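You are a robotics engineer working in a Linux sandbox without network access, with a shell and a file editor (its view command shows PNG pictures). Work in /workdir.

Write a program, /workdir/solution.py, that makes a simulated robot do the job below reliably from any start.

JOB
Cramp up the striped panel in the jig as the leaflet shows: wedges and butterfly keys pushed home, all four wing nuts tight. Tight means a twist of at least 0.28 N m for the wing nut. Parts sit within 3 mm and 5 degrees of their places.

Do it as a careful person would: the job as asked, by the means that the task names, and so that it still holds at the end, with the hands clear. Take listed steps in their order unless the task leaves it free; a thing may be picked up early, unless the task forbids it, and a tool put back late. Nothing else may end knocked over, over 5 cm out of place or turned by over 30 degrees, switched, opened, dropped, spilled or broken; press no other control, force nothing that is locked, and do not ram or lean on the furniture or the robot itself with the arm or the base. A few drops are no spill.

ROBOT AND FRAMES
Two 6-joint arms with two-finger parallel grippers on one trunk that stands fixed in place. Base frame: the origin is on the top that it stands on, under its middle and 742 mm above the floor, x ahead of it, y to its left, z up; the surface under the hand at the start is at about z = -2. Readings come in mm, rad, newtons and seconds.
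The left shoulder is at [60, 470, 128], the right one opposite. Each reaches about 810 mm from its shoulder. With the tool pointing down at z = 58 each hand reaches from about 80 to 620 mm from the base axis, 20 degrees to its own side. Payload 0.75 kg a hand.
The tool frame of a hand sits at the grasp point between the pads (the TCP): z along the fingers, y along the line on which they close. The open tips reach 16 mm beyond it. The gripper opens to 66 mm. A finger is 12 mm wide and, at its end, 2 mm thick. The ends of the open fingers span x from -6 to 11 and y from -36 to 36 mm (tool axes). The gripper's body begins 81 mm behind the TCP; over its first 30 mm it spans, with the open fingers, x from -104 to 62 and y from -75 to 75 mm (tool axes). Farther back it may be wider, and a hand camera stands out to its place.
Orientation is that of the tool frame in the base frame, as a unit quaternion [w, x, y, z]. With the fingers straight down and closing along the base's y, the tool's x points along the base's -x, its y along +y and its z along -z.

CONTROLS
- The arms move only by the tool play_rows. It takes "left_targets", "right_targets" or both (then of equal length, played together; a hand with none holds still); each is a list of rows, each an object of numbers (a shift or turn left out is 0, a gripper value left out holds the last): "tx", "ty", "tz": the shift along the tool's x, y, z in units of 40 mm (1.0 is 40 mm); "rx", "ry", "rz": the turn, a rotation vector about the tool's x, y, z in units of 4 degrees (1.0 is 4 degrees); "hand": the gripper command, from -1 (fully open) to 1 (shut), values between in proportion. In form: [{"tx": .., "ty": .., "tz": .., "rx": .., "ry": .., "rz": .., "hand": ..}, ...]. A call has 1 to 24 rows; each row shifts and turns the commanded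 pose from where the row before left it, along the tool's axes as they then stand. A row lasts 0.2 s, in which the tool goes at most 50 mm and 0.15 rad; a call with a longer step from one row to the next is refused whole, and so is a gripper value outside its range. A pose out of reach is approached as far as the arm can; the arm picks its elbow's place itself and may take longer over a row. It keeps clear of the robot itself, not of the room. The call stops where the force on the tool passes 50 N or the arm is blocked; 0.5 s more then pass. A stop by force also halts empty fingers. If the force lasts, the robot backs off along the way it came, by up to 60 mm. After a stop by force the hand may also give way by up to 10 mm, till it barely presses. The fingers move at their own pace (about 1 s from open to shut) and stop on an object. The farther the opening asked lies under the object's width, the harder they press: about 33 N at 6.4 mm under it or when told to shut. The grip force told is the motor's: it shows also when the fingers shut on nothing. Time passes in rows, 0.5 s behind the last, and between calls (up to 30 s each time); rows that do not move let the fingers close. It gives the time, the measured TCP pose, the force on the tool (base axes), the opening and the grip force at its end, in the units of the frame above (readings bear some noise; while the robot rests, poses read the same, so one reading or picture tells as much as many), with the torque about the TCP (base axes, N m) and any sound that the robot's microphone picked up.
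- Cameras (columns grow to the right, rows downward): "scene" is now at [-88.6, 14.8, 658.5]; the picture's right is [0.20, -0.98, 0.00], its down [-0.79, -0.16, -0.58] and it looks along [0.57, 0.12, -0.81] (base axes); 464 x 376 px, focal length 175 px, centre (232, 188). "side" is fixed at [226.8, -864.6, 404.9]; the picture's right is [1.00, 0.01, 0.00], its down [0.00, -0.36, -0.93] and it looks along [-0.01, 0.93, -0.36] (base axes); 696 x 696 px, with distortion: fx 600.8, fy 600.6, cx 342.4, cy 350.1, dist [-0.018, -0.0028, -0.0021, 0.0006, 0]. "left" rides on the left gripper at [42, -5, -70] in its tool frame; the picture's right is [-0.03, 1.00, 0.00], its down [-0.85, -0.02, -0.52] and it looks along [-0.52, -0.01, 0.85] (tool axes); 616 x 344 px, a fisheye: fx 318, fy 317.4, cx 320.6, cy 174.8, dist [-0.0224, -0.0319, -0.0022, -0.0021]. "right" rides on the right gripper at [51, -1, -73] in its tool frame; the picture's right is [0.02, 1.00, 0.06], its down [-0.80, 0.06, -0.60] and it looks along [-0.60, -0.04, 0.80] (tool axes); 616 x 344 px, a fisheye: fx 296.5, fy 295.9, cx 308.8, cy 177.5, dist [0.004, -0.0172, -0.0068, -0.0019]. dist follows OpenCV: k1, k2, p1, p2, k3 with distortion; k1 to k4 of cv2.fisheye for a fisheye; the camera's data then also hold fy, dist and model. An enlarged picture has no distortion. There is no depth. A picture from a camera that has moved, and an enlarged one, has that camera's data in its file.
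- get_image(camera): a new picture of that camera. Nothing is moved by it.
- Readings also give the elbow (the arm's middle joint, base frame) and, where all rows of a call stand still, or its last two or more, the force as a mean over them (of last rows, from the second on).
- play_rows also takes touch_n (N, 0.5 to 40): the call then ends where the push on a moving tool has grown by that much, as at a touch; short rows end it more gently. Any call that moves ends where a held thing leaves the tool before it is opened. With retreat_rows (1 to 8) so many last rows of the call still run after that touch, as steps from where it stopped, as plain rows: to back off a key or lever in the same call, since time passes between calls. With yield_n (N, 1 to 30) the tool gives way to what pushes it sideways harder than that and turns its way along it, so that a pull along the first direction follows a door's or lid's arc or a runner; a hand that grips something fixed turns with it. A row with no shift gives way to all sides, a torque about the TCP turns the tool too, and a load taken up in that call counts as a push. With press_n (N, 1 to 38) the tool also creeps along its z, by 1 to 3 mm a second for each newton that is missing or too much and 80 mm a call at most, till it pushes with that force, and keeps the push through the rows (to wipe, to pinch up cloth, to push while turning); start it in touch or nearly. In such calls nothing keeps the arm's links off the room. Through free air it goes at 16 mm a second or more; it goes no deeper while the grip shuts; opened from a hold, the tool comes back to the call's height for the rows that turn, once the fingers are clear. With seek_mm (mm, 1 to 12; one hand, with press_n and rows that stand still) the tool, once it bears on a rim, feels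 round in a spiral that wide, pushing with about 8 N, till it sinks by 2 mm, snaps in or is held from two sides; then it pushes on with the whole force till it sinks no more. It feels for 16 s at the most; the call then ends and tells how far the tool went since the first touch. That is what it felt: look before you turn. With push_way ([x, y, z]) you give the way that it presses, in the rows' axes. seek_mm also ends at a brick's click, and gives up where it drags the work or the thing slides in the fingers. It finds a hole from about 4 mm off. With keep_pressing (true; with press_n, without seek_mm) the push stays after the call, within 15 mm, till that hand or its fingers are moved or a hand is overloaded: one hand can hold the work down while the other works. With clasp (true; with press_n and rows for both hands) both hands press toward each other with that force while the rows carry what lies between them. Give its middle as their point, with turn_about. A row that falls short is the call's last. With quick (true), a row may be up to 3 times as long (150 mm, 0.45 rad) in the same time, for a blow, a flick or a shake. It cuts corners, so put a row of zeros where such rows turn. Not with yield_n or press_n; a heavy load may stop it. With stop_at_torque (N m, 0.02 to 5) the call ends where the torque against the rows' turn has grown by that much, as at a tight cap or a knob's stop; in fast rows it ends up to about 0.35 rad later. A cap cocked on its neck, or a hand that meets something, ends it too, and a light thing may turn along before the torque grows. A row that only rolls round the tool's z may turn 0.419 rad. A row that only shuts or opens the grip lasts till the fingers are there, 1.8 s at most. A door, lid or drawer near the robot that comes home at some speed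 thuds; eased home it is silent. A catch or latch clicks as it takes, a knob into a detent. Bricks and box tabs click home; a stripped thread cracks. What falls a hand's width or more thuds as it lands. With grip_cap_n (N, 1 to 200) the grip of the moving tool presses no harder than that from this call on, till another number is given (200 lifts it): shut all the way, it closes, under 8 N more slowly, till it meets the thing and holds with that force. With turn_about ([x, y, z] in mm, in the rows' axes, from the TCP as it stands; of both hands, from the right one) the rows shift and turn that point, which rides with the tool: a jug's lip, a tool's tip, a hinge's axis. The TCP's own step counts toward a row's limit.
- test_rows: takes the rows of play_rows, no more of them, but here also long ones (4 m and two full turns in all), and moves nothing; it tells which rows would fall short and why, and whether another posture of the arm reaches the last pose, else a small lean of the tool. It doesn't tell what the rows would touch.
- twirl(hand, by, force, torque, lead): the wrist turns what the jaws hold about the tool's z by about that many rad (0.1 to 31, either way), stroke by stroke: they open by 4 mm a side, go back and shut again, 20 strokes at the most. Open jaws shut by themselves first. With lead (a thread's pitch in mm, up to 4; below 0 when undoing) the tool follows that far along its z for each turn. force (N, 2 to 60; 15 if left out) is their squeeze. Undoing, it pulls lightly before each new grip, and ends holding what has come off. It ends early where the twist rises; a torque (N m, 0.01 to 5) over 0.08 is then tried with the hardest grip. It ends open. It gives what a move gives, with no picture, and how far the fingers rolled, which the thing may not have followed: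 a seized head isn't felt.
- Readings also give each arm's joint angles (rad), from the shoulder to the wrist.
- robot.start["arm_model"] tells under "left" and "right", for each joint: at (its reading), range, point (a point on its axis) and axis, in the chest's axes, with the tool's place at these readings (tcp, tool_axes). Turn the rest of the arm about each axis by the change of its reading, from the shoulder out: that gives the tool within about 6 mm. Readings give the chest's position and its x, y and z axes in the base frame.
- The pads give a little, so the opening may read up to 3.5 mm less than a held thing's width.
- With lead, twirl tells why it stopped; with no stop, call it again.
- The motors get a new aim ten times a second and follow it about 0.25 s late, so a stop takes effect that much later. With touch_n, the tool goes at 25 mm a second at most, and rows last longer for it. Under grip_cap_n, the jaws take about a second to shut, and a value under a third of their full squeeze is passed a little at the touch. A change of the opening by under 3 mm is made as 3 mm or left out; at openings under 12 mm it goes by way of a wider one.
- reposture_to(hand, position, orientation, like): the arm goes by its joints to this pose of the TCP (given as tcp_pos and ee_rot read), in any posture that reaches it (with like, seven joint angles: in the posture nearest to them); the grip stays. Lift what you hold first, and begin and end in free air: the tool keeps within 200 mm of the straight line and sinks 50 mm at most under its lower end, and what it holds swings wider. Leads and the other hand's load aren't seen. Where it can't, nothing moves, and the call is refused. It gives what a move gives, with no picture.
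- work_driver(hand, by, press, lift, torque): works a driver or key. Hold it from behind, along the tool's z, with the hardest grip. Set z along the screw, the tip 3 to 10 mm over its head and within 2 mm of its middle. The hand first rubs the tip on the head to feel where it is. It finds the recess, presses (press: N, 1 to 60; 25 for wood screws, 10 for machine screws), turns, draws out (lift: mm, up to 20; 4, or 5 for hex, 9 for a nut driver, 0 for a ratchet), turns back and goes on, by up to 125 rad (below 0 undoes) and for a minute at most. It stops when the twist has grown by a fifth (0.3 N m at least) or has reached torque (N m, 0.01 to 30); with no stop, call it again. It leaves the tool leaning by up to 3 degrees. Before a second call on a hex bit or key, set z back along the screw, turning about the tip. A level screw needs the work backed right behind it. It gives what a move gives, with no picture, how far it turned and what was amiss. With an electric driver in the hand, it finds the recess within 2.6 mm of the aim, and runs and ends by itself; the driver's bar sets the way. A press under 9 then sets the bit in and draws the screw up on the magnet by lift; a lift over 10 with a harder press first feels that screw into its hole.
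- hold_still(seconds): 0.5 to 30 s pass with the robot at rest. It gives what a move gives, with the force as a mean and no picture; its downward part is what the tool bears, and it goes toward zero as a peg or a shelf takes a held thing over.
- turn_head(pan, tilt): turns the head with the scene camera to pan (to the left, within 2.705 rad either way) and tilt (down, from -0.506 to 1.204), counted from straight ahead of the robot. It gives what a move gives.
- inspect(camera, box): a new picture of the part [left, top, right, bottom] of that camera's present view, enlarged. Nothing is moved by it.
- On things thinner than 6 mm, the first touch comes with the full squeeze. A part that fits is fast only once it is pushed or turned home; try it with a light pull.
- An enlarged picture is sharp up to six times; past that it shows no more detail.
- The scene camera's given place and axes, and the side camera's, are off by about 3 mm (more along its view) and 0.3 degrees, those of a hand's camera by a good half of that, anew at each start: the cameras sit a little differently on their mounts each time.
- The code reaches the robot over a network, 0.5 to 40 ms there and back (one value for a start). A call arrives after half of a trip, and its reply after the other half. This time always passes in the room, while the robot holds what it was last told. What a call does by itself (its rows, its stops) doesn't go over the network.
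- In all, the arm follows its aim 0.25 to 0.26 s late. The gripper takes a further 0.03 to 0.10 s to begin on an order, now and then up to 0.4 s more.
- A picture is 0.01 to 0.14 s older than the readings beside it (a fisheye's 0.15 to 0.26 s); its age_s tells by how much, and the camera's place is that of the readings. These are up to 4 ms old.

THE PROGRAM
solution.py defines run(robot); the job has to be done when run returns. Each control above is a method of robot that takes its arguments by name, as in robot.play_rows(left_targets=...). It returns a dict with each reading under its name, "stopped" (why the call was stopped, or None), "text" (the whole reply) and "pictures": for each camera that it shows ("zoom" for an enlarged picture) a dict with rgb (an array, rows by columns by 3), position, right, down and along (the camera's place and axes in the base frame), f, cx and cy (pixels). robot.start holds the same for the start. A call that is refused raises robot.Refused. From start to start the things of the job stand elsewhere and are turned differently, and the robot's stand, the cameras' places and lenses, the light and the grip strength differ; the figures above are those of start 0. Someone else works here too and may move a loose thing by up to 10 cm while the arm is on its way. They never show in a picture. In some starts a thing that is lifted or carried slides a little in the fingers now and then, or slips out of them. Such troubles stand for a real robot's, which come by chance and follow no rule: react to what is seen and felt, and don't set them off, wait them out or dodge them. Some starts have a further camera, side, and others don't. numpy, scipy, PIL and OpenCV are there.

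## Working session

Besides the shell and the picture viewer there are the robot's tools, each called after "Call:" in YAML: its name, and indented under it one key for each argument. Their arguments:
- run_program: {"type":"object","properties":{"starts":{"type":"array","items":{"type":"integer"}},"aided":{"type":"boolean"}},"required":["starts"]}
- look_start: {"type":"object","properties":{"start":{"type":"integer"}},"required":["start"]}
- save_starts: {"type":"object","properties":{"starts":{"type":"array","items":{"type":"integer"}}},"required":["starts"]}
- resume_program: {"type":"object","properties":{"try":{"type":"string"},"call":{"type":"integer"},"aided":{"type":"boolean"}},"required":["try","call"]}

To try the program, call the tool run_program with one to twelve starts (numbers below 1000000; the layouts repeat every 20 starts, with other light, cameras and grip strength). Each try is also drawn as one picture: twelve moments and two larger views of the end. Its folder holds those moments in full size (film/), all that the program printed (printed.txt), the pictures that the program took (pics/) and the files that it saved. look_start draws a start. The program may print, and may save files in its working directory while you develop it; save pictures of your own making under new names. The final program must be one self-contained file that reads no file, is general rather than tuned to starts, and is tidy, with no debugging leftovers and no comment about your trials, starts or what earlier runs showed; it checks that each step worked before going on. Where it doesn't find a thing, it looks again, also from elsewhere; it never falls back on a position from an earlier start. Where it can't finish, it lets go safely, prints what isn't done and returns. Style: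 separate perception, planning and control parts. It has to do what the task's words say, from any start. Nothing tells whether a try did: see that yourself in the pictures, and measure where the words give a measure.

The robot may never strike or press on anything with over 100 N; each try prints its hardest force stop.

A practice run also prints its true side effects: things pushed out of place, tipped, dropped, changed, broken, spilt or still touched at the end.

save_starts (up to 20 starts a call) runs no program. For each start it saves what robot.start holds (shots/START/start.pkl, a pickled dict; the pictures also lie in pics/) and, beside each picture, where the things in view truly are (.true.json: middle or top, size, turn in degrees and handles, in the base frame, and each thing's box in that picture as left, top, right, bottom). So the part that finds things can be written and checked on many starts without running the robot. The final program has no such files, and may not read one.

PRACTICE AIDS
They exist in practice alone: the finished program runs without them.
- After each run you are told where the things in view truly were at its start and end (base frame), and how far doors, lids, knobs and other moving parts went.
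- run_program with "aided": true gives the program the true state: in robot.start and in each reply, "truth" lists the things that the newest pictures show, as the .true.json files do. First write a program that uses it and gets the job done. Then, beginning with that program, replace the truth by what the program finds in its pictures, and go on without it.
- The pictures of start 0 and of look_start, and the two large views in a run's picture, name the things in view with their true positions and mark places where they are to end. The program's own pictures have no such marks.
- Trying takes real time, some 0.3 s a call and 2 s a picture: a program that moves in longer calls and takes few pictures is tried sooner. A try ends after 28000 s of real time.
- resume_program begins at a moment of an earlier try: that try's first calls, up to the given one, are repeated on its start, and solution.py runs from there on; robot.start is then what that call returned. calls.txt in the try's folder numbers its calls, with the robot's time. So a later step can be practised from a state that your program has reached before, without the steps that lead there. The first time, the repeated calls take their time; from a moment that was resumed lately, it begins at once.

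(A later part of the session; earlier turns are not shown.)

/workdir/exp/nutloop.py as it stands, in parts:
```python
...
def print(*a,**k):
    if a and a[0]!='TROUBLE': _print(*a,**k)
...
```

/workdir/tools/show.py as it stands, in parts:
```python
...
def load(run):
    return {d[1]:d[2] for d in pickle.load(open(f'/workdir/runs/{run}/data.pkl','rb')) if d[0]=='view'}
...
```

View /workdir/runs/054_start180/film.png

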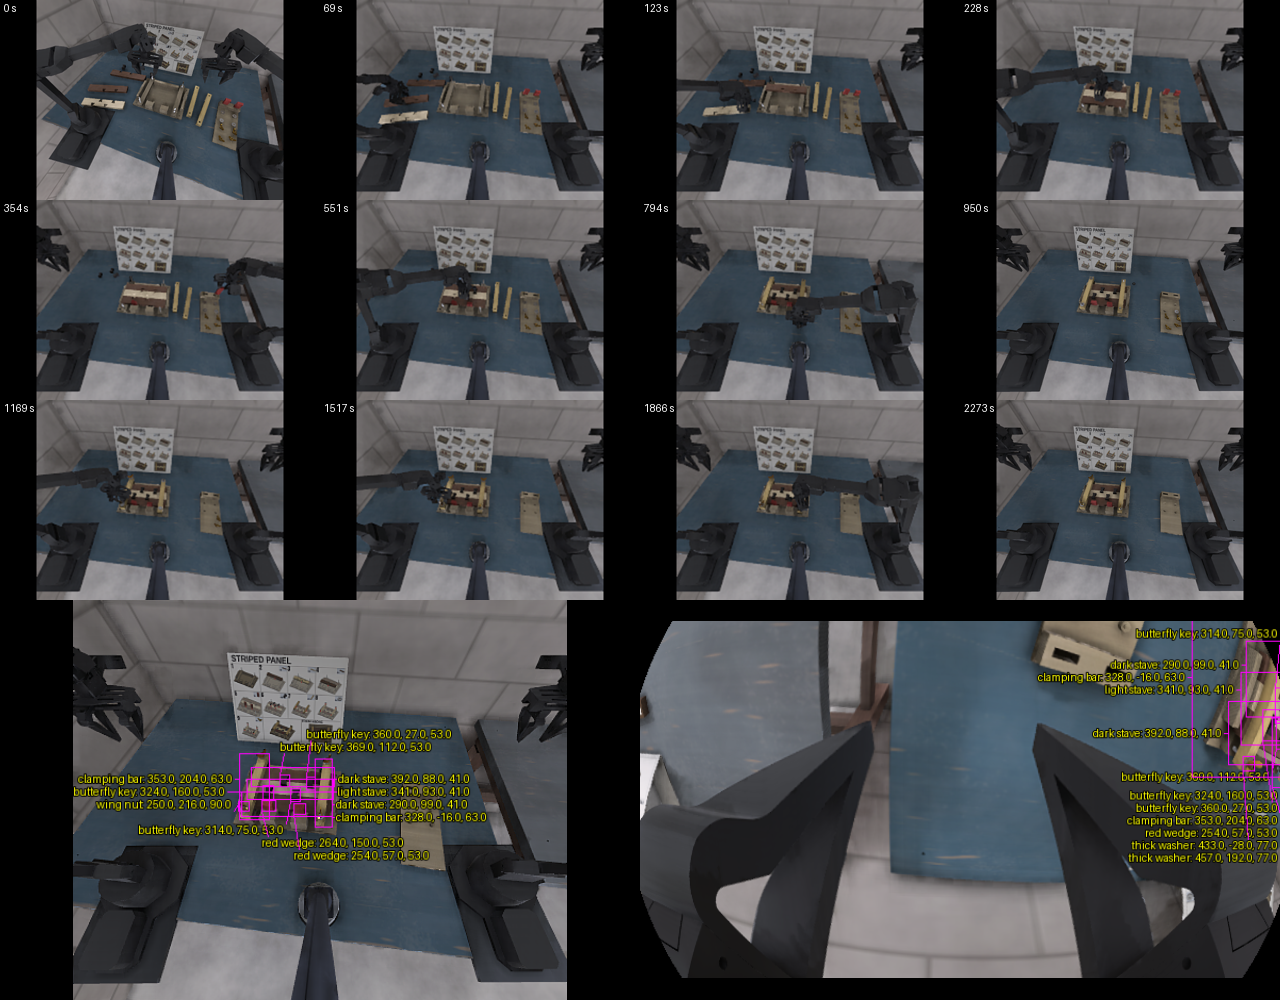

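```bash
cd /workdir && cat > tools/nuts54.py <<'EOF'
import glob,json,cv2,numpy as np
W={180:[(225,-5),(433,-28),(249,215),(457,192),90],182:[(222,-213),(437,-187),(194,15),(410,40),95],184:[(232,-200),(451,-193),(224,32),(445,38),96],
185:[(443,-135),(236,-154),(217,65),(424,83),83],187:[(413,-174),(191,-167),(421,60),(198,68),96],189:[(394,-176),(180,-169),(189,57),(403,51),93],
190:[(210,-209),(416,-217),(219,9),(424,1),81],191:[(219,-111),(443,-124),(233,127),(457,114),90],192:[(454,-177),(252,-190),(439,37),(237,23),80],
193:[(228,-1),(432,-23),(252,217),(457,194),90],194:[(202,-127),(429,-150),(226,111),(453,90),99],195:[(422,-234),(205,-212),(445,-6),(229,17),95]}
ims=[]
for s,w in W.items():
    fs=sorted(glob.glob(f'runs/054_start{s}/pics/*_zoom.png'),key=lambda f:int(f.split('/')[-1].split('_')[0]))
    for xy in w[:4]:
        p=np.r_[xy,w[4]]
        for f in fs[::-1]:
            d=json.load(open(f[:-3]+'json')); v=np.array([d['right'],d['down'],d['along']])@(p-d['position'])
            if v[2]>0 and np.linalg.norm(v)<150 and abs(v[0]/v[2])<.16 and abs(v[1]/v[2])<.3: break
        im=cv2.imread(f); u=np.array([d['cx'],d['cy']])+d['f']*v[:2]/v[2]; r=int(d['f']*42/v[2])
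        im=cv2.resize(cv2.getRectSubPix(im,(2*r,2*r),tuple(map(float,u))),(200,200),interpolation=cv2.INTER_AREA); im=(255*(im/255)**.7).astype(np.uint8)
        cv2.putText(im,f'{s} -{len(fs)-fs.index(f)}',(4,16),0,.5,(0,255,255),1); ims.append(im)
cv2.imwrite('view/nuts54.png',np.vstack([np.hstack(ims[i:i+8]) for i in range(0,48,8)]))
rows=[]
for s in W:
    run=f'054_start{s}'
    calls=[l.split() for l in open(f'runs/{run}/calls.txt')]
    fs=sorted(glob.glob(f'runs/{run}/pics/*_zoom.png'),key=lambda f:int(f.split('/')[-1].split('_')[0]))
    pc=[(int(c[0]),float(c[1])) for c in calls if c[3]=='inspect']
    hand=[(n,t,f) for (n,t),f in zip(pc,fs) if json.load(open(f[:-3]+'json'))['position'][2]<500]
    for g in [int(c[0]) for c in calls if c[3]=='get_image'][2:]:
        sel=[h for h in hand if h[0]<g][-4:]+[h for h in hand if h[0]>g][:2]
        row=[]
        for n,t,f in sel:
            im=cv2.resize(cv2.imread(f),(270,270),interpolation=cv2.INTER_AREA); im=(255*(im/255)**.7).astype(np.uint8)
            cv2.putText(im,f'{s} {n} {t:.0f}s'+(' after' if n>g else ''),(4,18),0,.55,(0,255,255),2); row.append(im)
        rows.append(np.hstack(row)); print(s,g,len(pc),len(fs))
cv2.imwrite('view/rec54a.png',np.vstack(rows[:6])); cv2.imwrite('view/rec54b.png',np.vstack(rows[6:]))
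EOF
python tools/nuts54.py
```

```text
180 597 322 322
182 438 286 286
184 238 300 300
187 118 285 285
189 82 316 316
189 239 316 316
189 370 316 316
190 42 308 308
190 116 308 308
191 282 299 299
192 126 291 291
194 116 289 289
```

View /workdir/view/nuts54.png

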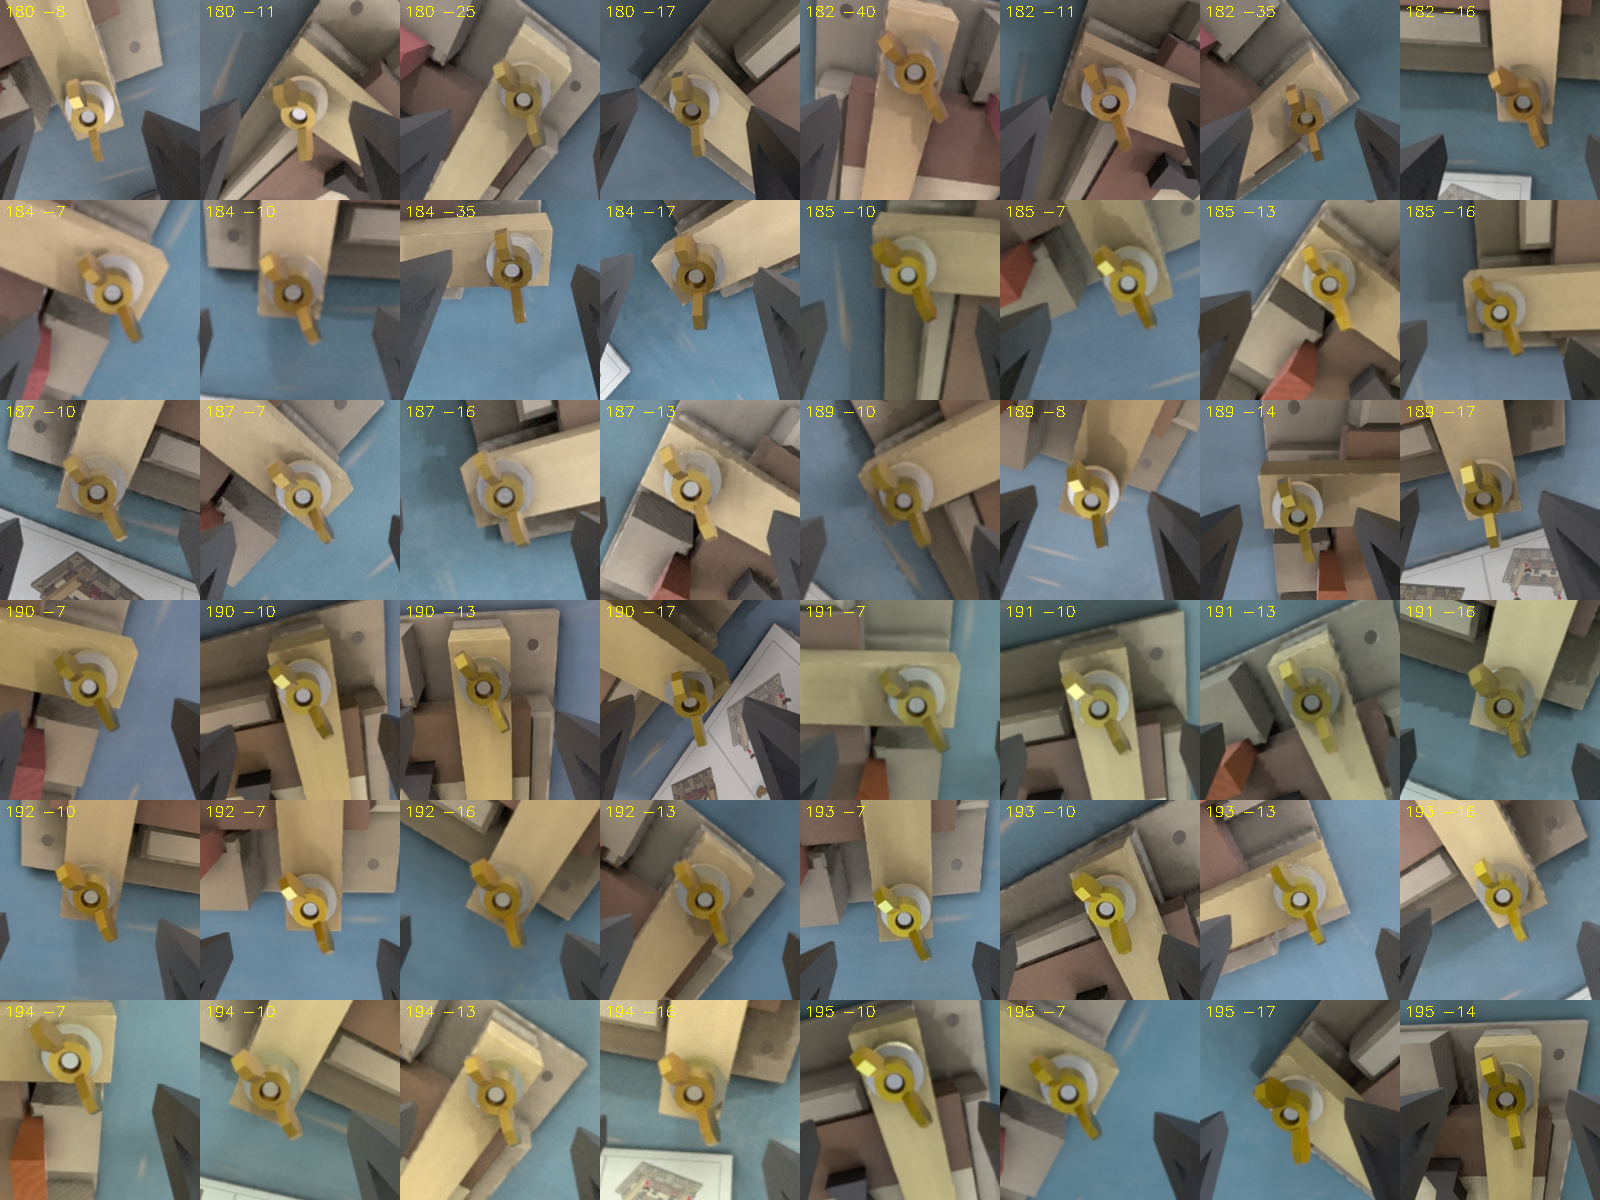

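View /workdir/view/rec54a.png

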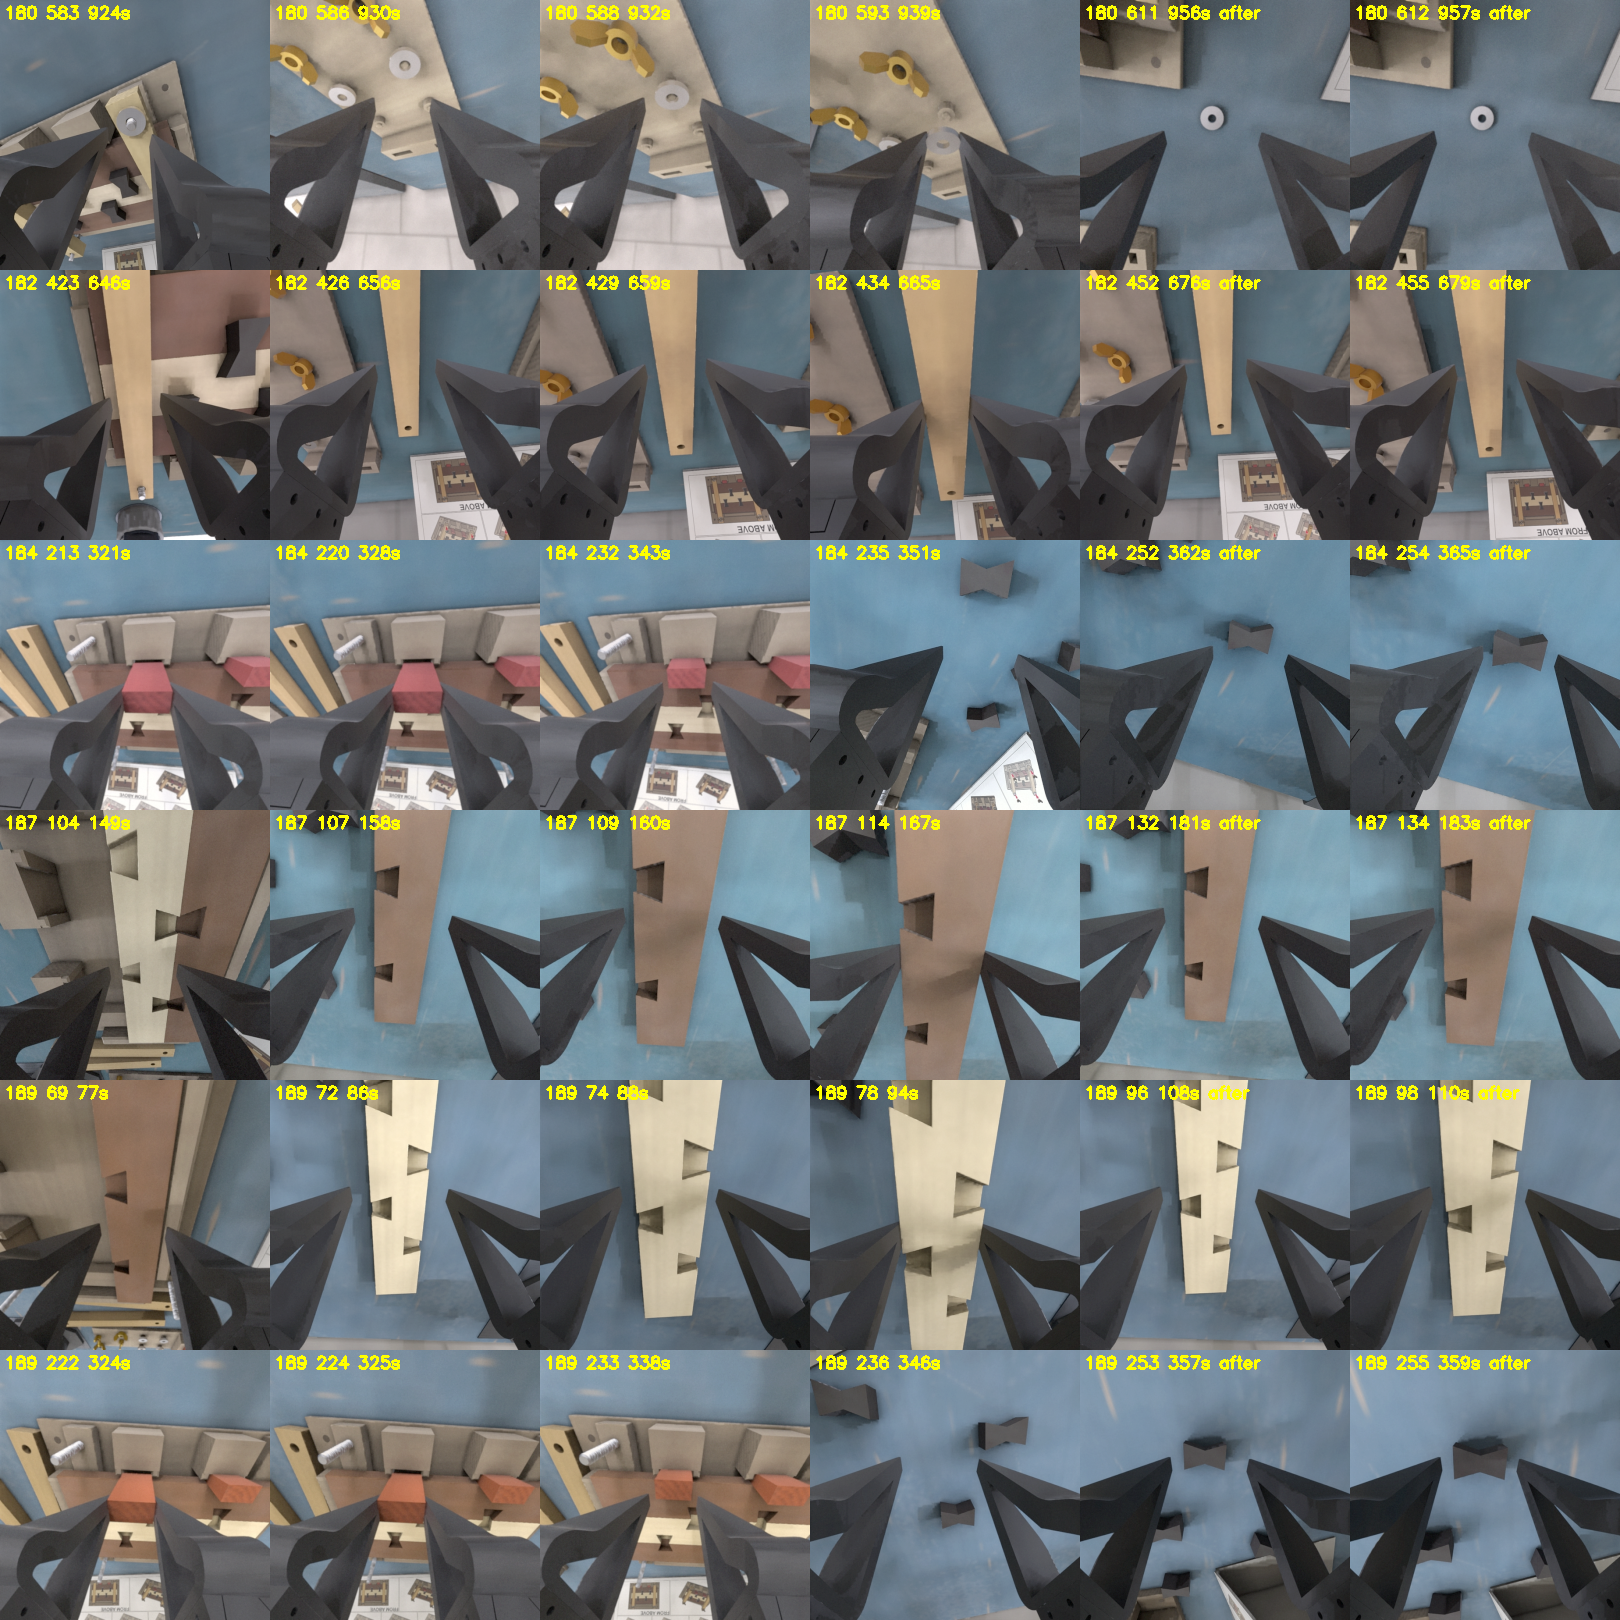

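View /workdir/view/rec54b.png

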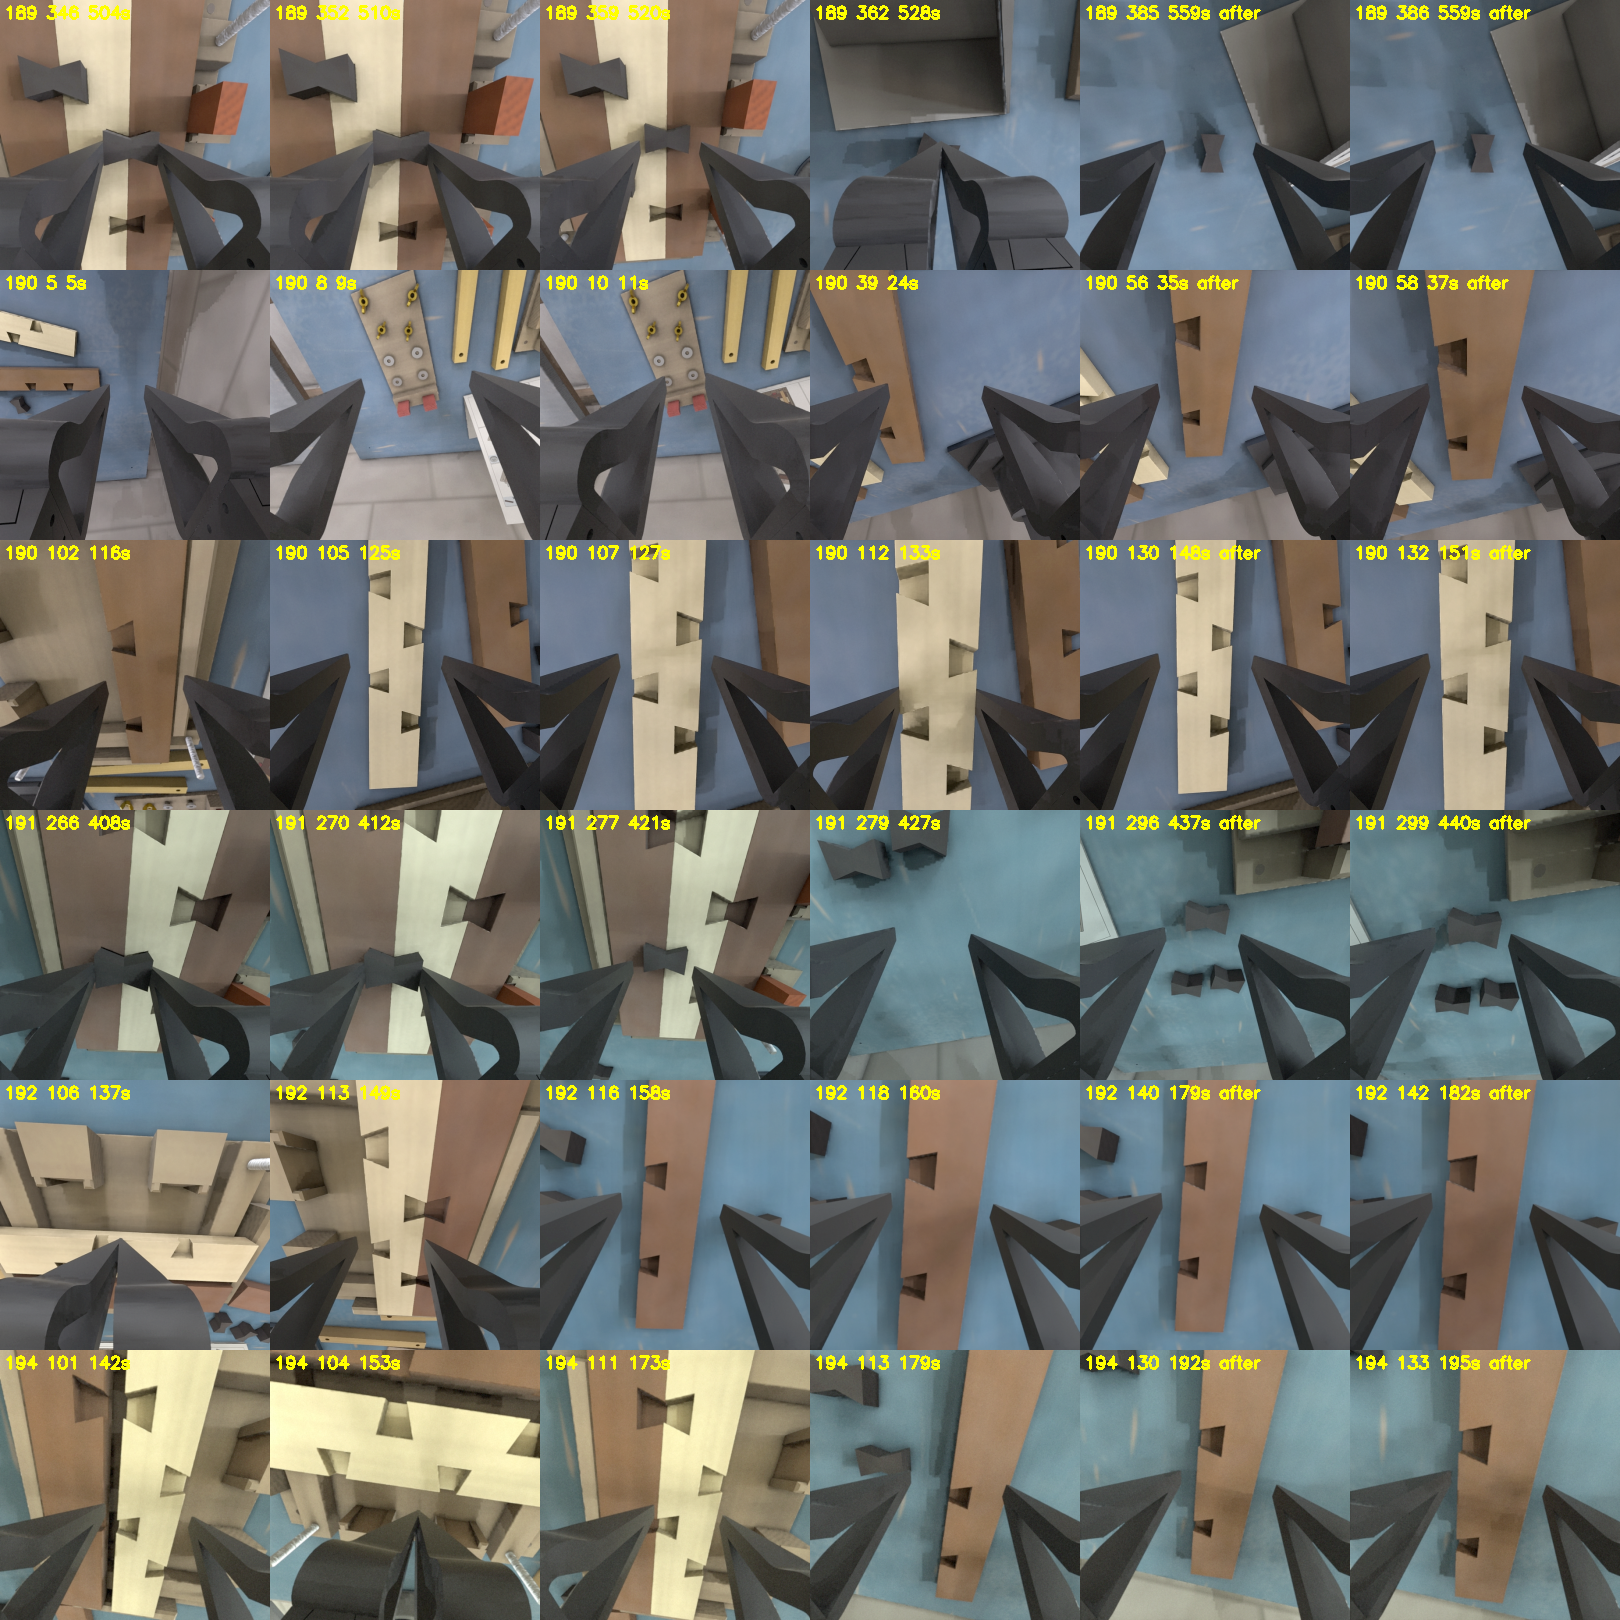

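```bash
cd /workdir && sed -n 114,127p runs/054_start192/calls.txt; echo; sed -n 139,149p runs/054_start192/calls.txt; python - <<'EOF'
import glob,json,cv2,numpy as np
ims=[]
for d in sorted(glob.glob('runs/054_start*')):
    fs=sorted(glob.glob(d+'/pics/*_zoom.png'),key=lambda f:int(f.split('/')[-1].split('_')[0]))
    t=[cv2.imread(f) for f in fs[:20] if json.load(open(f[:-3]+'json'))['position'][2]>500][:12]
    p=np.vstack([np.hstack(t[i:i+4]) for i in (0,4,8)])
    top=p[:p.shape[0]//2]
    g=cv2.GaussianBlur(top.min(2),(0,0),2); m=(g>np.percentile(g,96)).astype(np.uint8)
    m=cv2.morphologyEx(m,cv2.MORPH_CLOSE,np.ones((41,41),np.uint8))
    n,l,st,_=cv2.connectedComponentsWithStats(m); k=1+st[1:,4].argmax(); x,y,w,h=st[k,:4]
    im=cv2.resize(top[max(0,y-20):y+h+20,max(0,x-20):x+w+20],(520,380),interpolation=cv2.INTER_AREA)
    cv2.putText(im,d[-3:],(450,20),0,.7,(0,0,255),2); ims.append(im)
cv2.imwrite('view/leaf54.png',np.vstack([np.hstack(ims[i:i+3]) for i in range(0,12,3)]))
EOF
cmp solution.py runs/054_start195/solution.py && echo same
```

```text
114 154.1 s play_rows
115 157.8 s play_rows
116 158.2 s inspect
117 160.0 s play_rows
118 160.4 s inspect
119 161.9 s play_rows
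120 162.8 s play_rows
121 163.8 s play_rows
122 165.4 s play_rows
123 167.5 s play_rows
124 169.4 s play_rows
125 173.1 s play_rows
126 173.2 s get_image
127 173.2 s inspect

139 179.0 s play_rows
140 179.4 s inspect
141 181.2 s play_rows
142 181.6 s inspect
143 183.4 s play_rows
144 184.3 s play_rows
145 185.2 s play_rows
146 186.1 s play_rows
147 187.7 s play_rows
148 189.6 s play_rows
149 190.0 s inspect
same
```

View /workdir/view/leaf54.png

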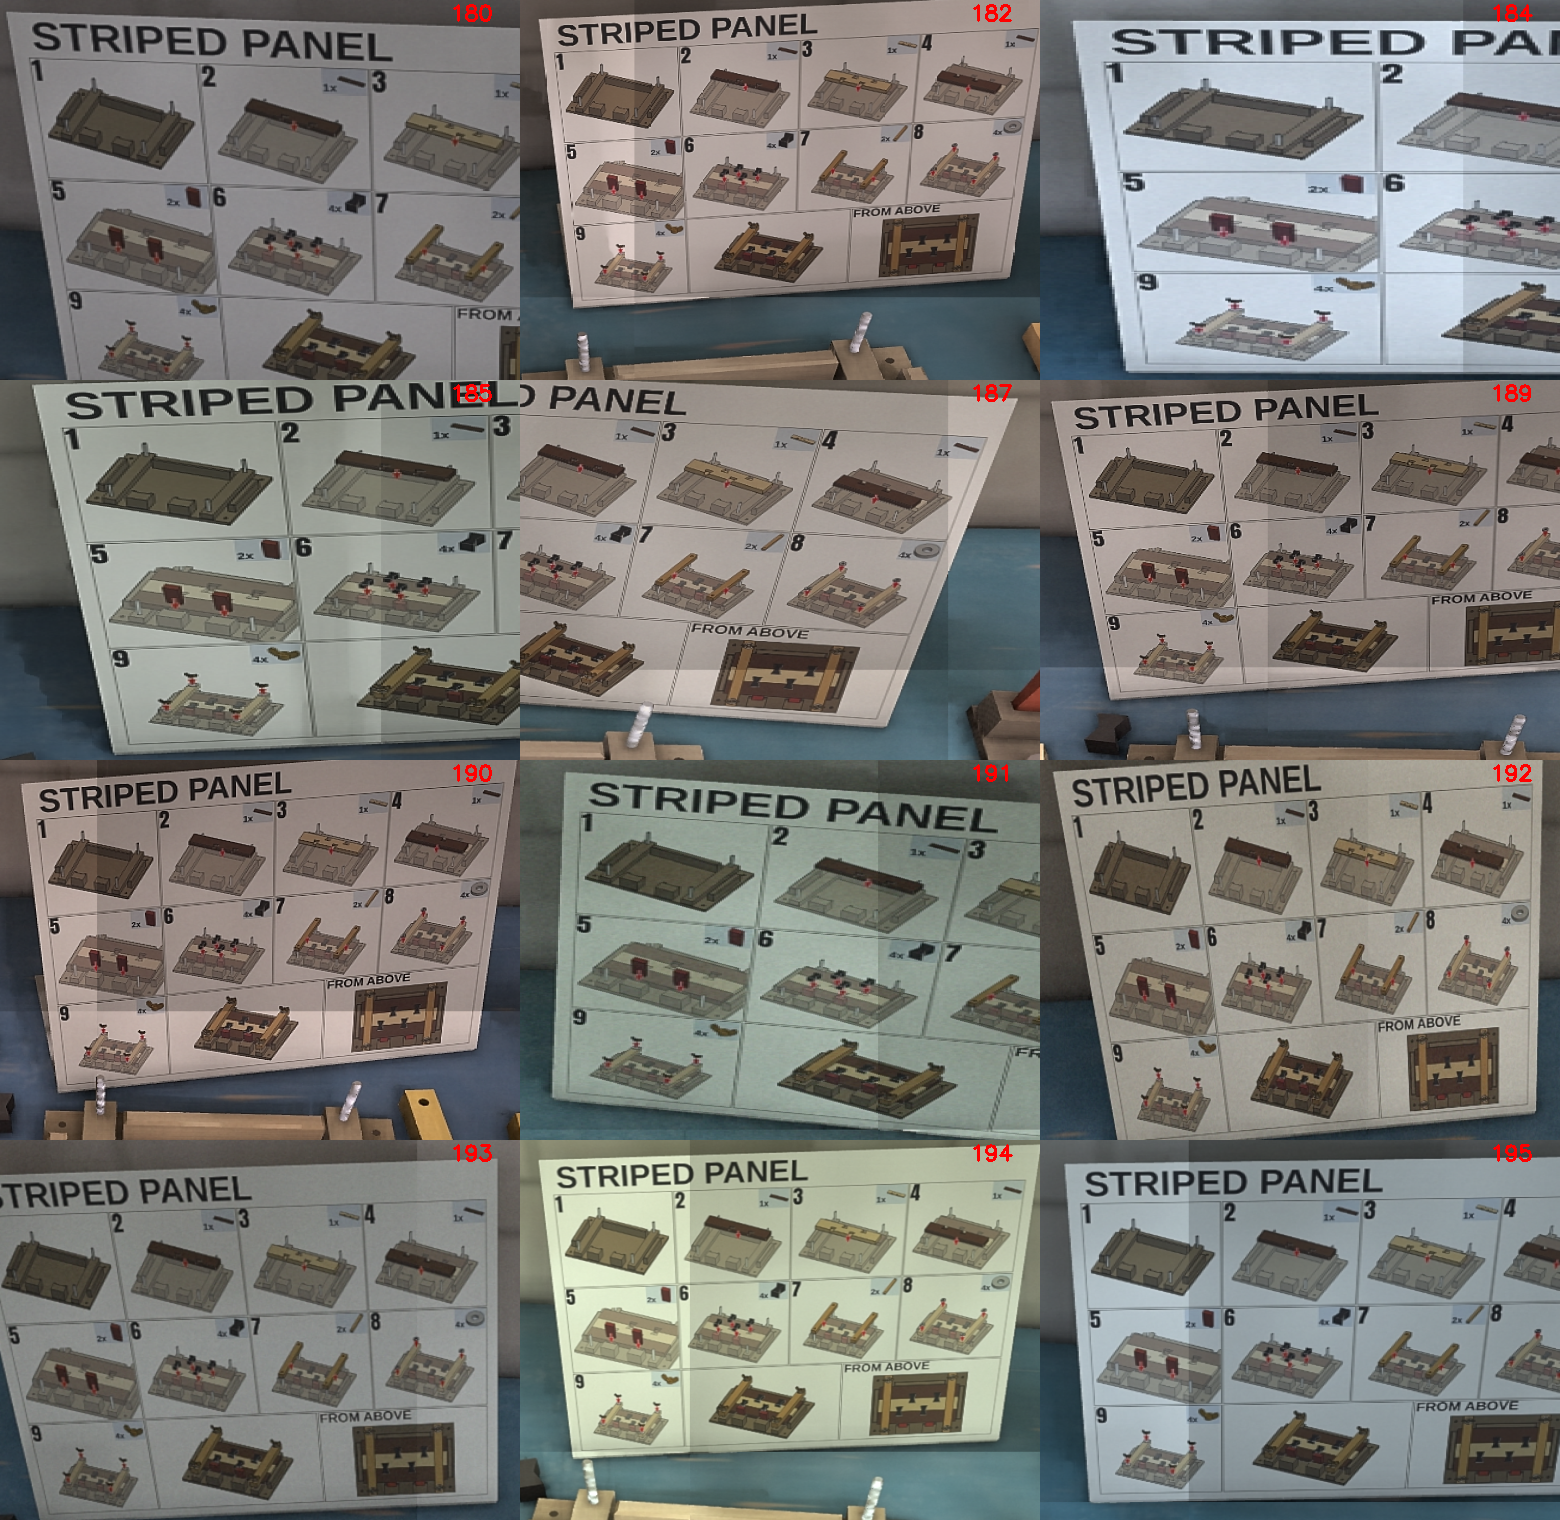

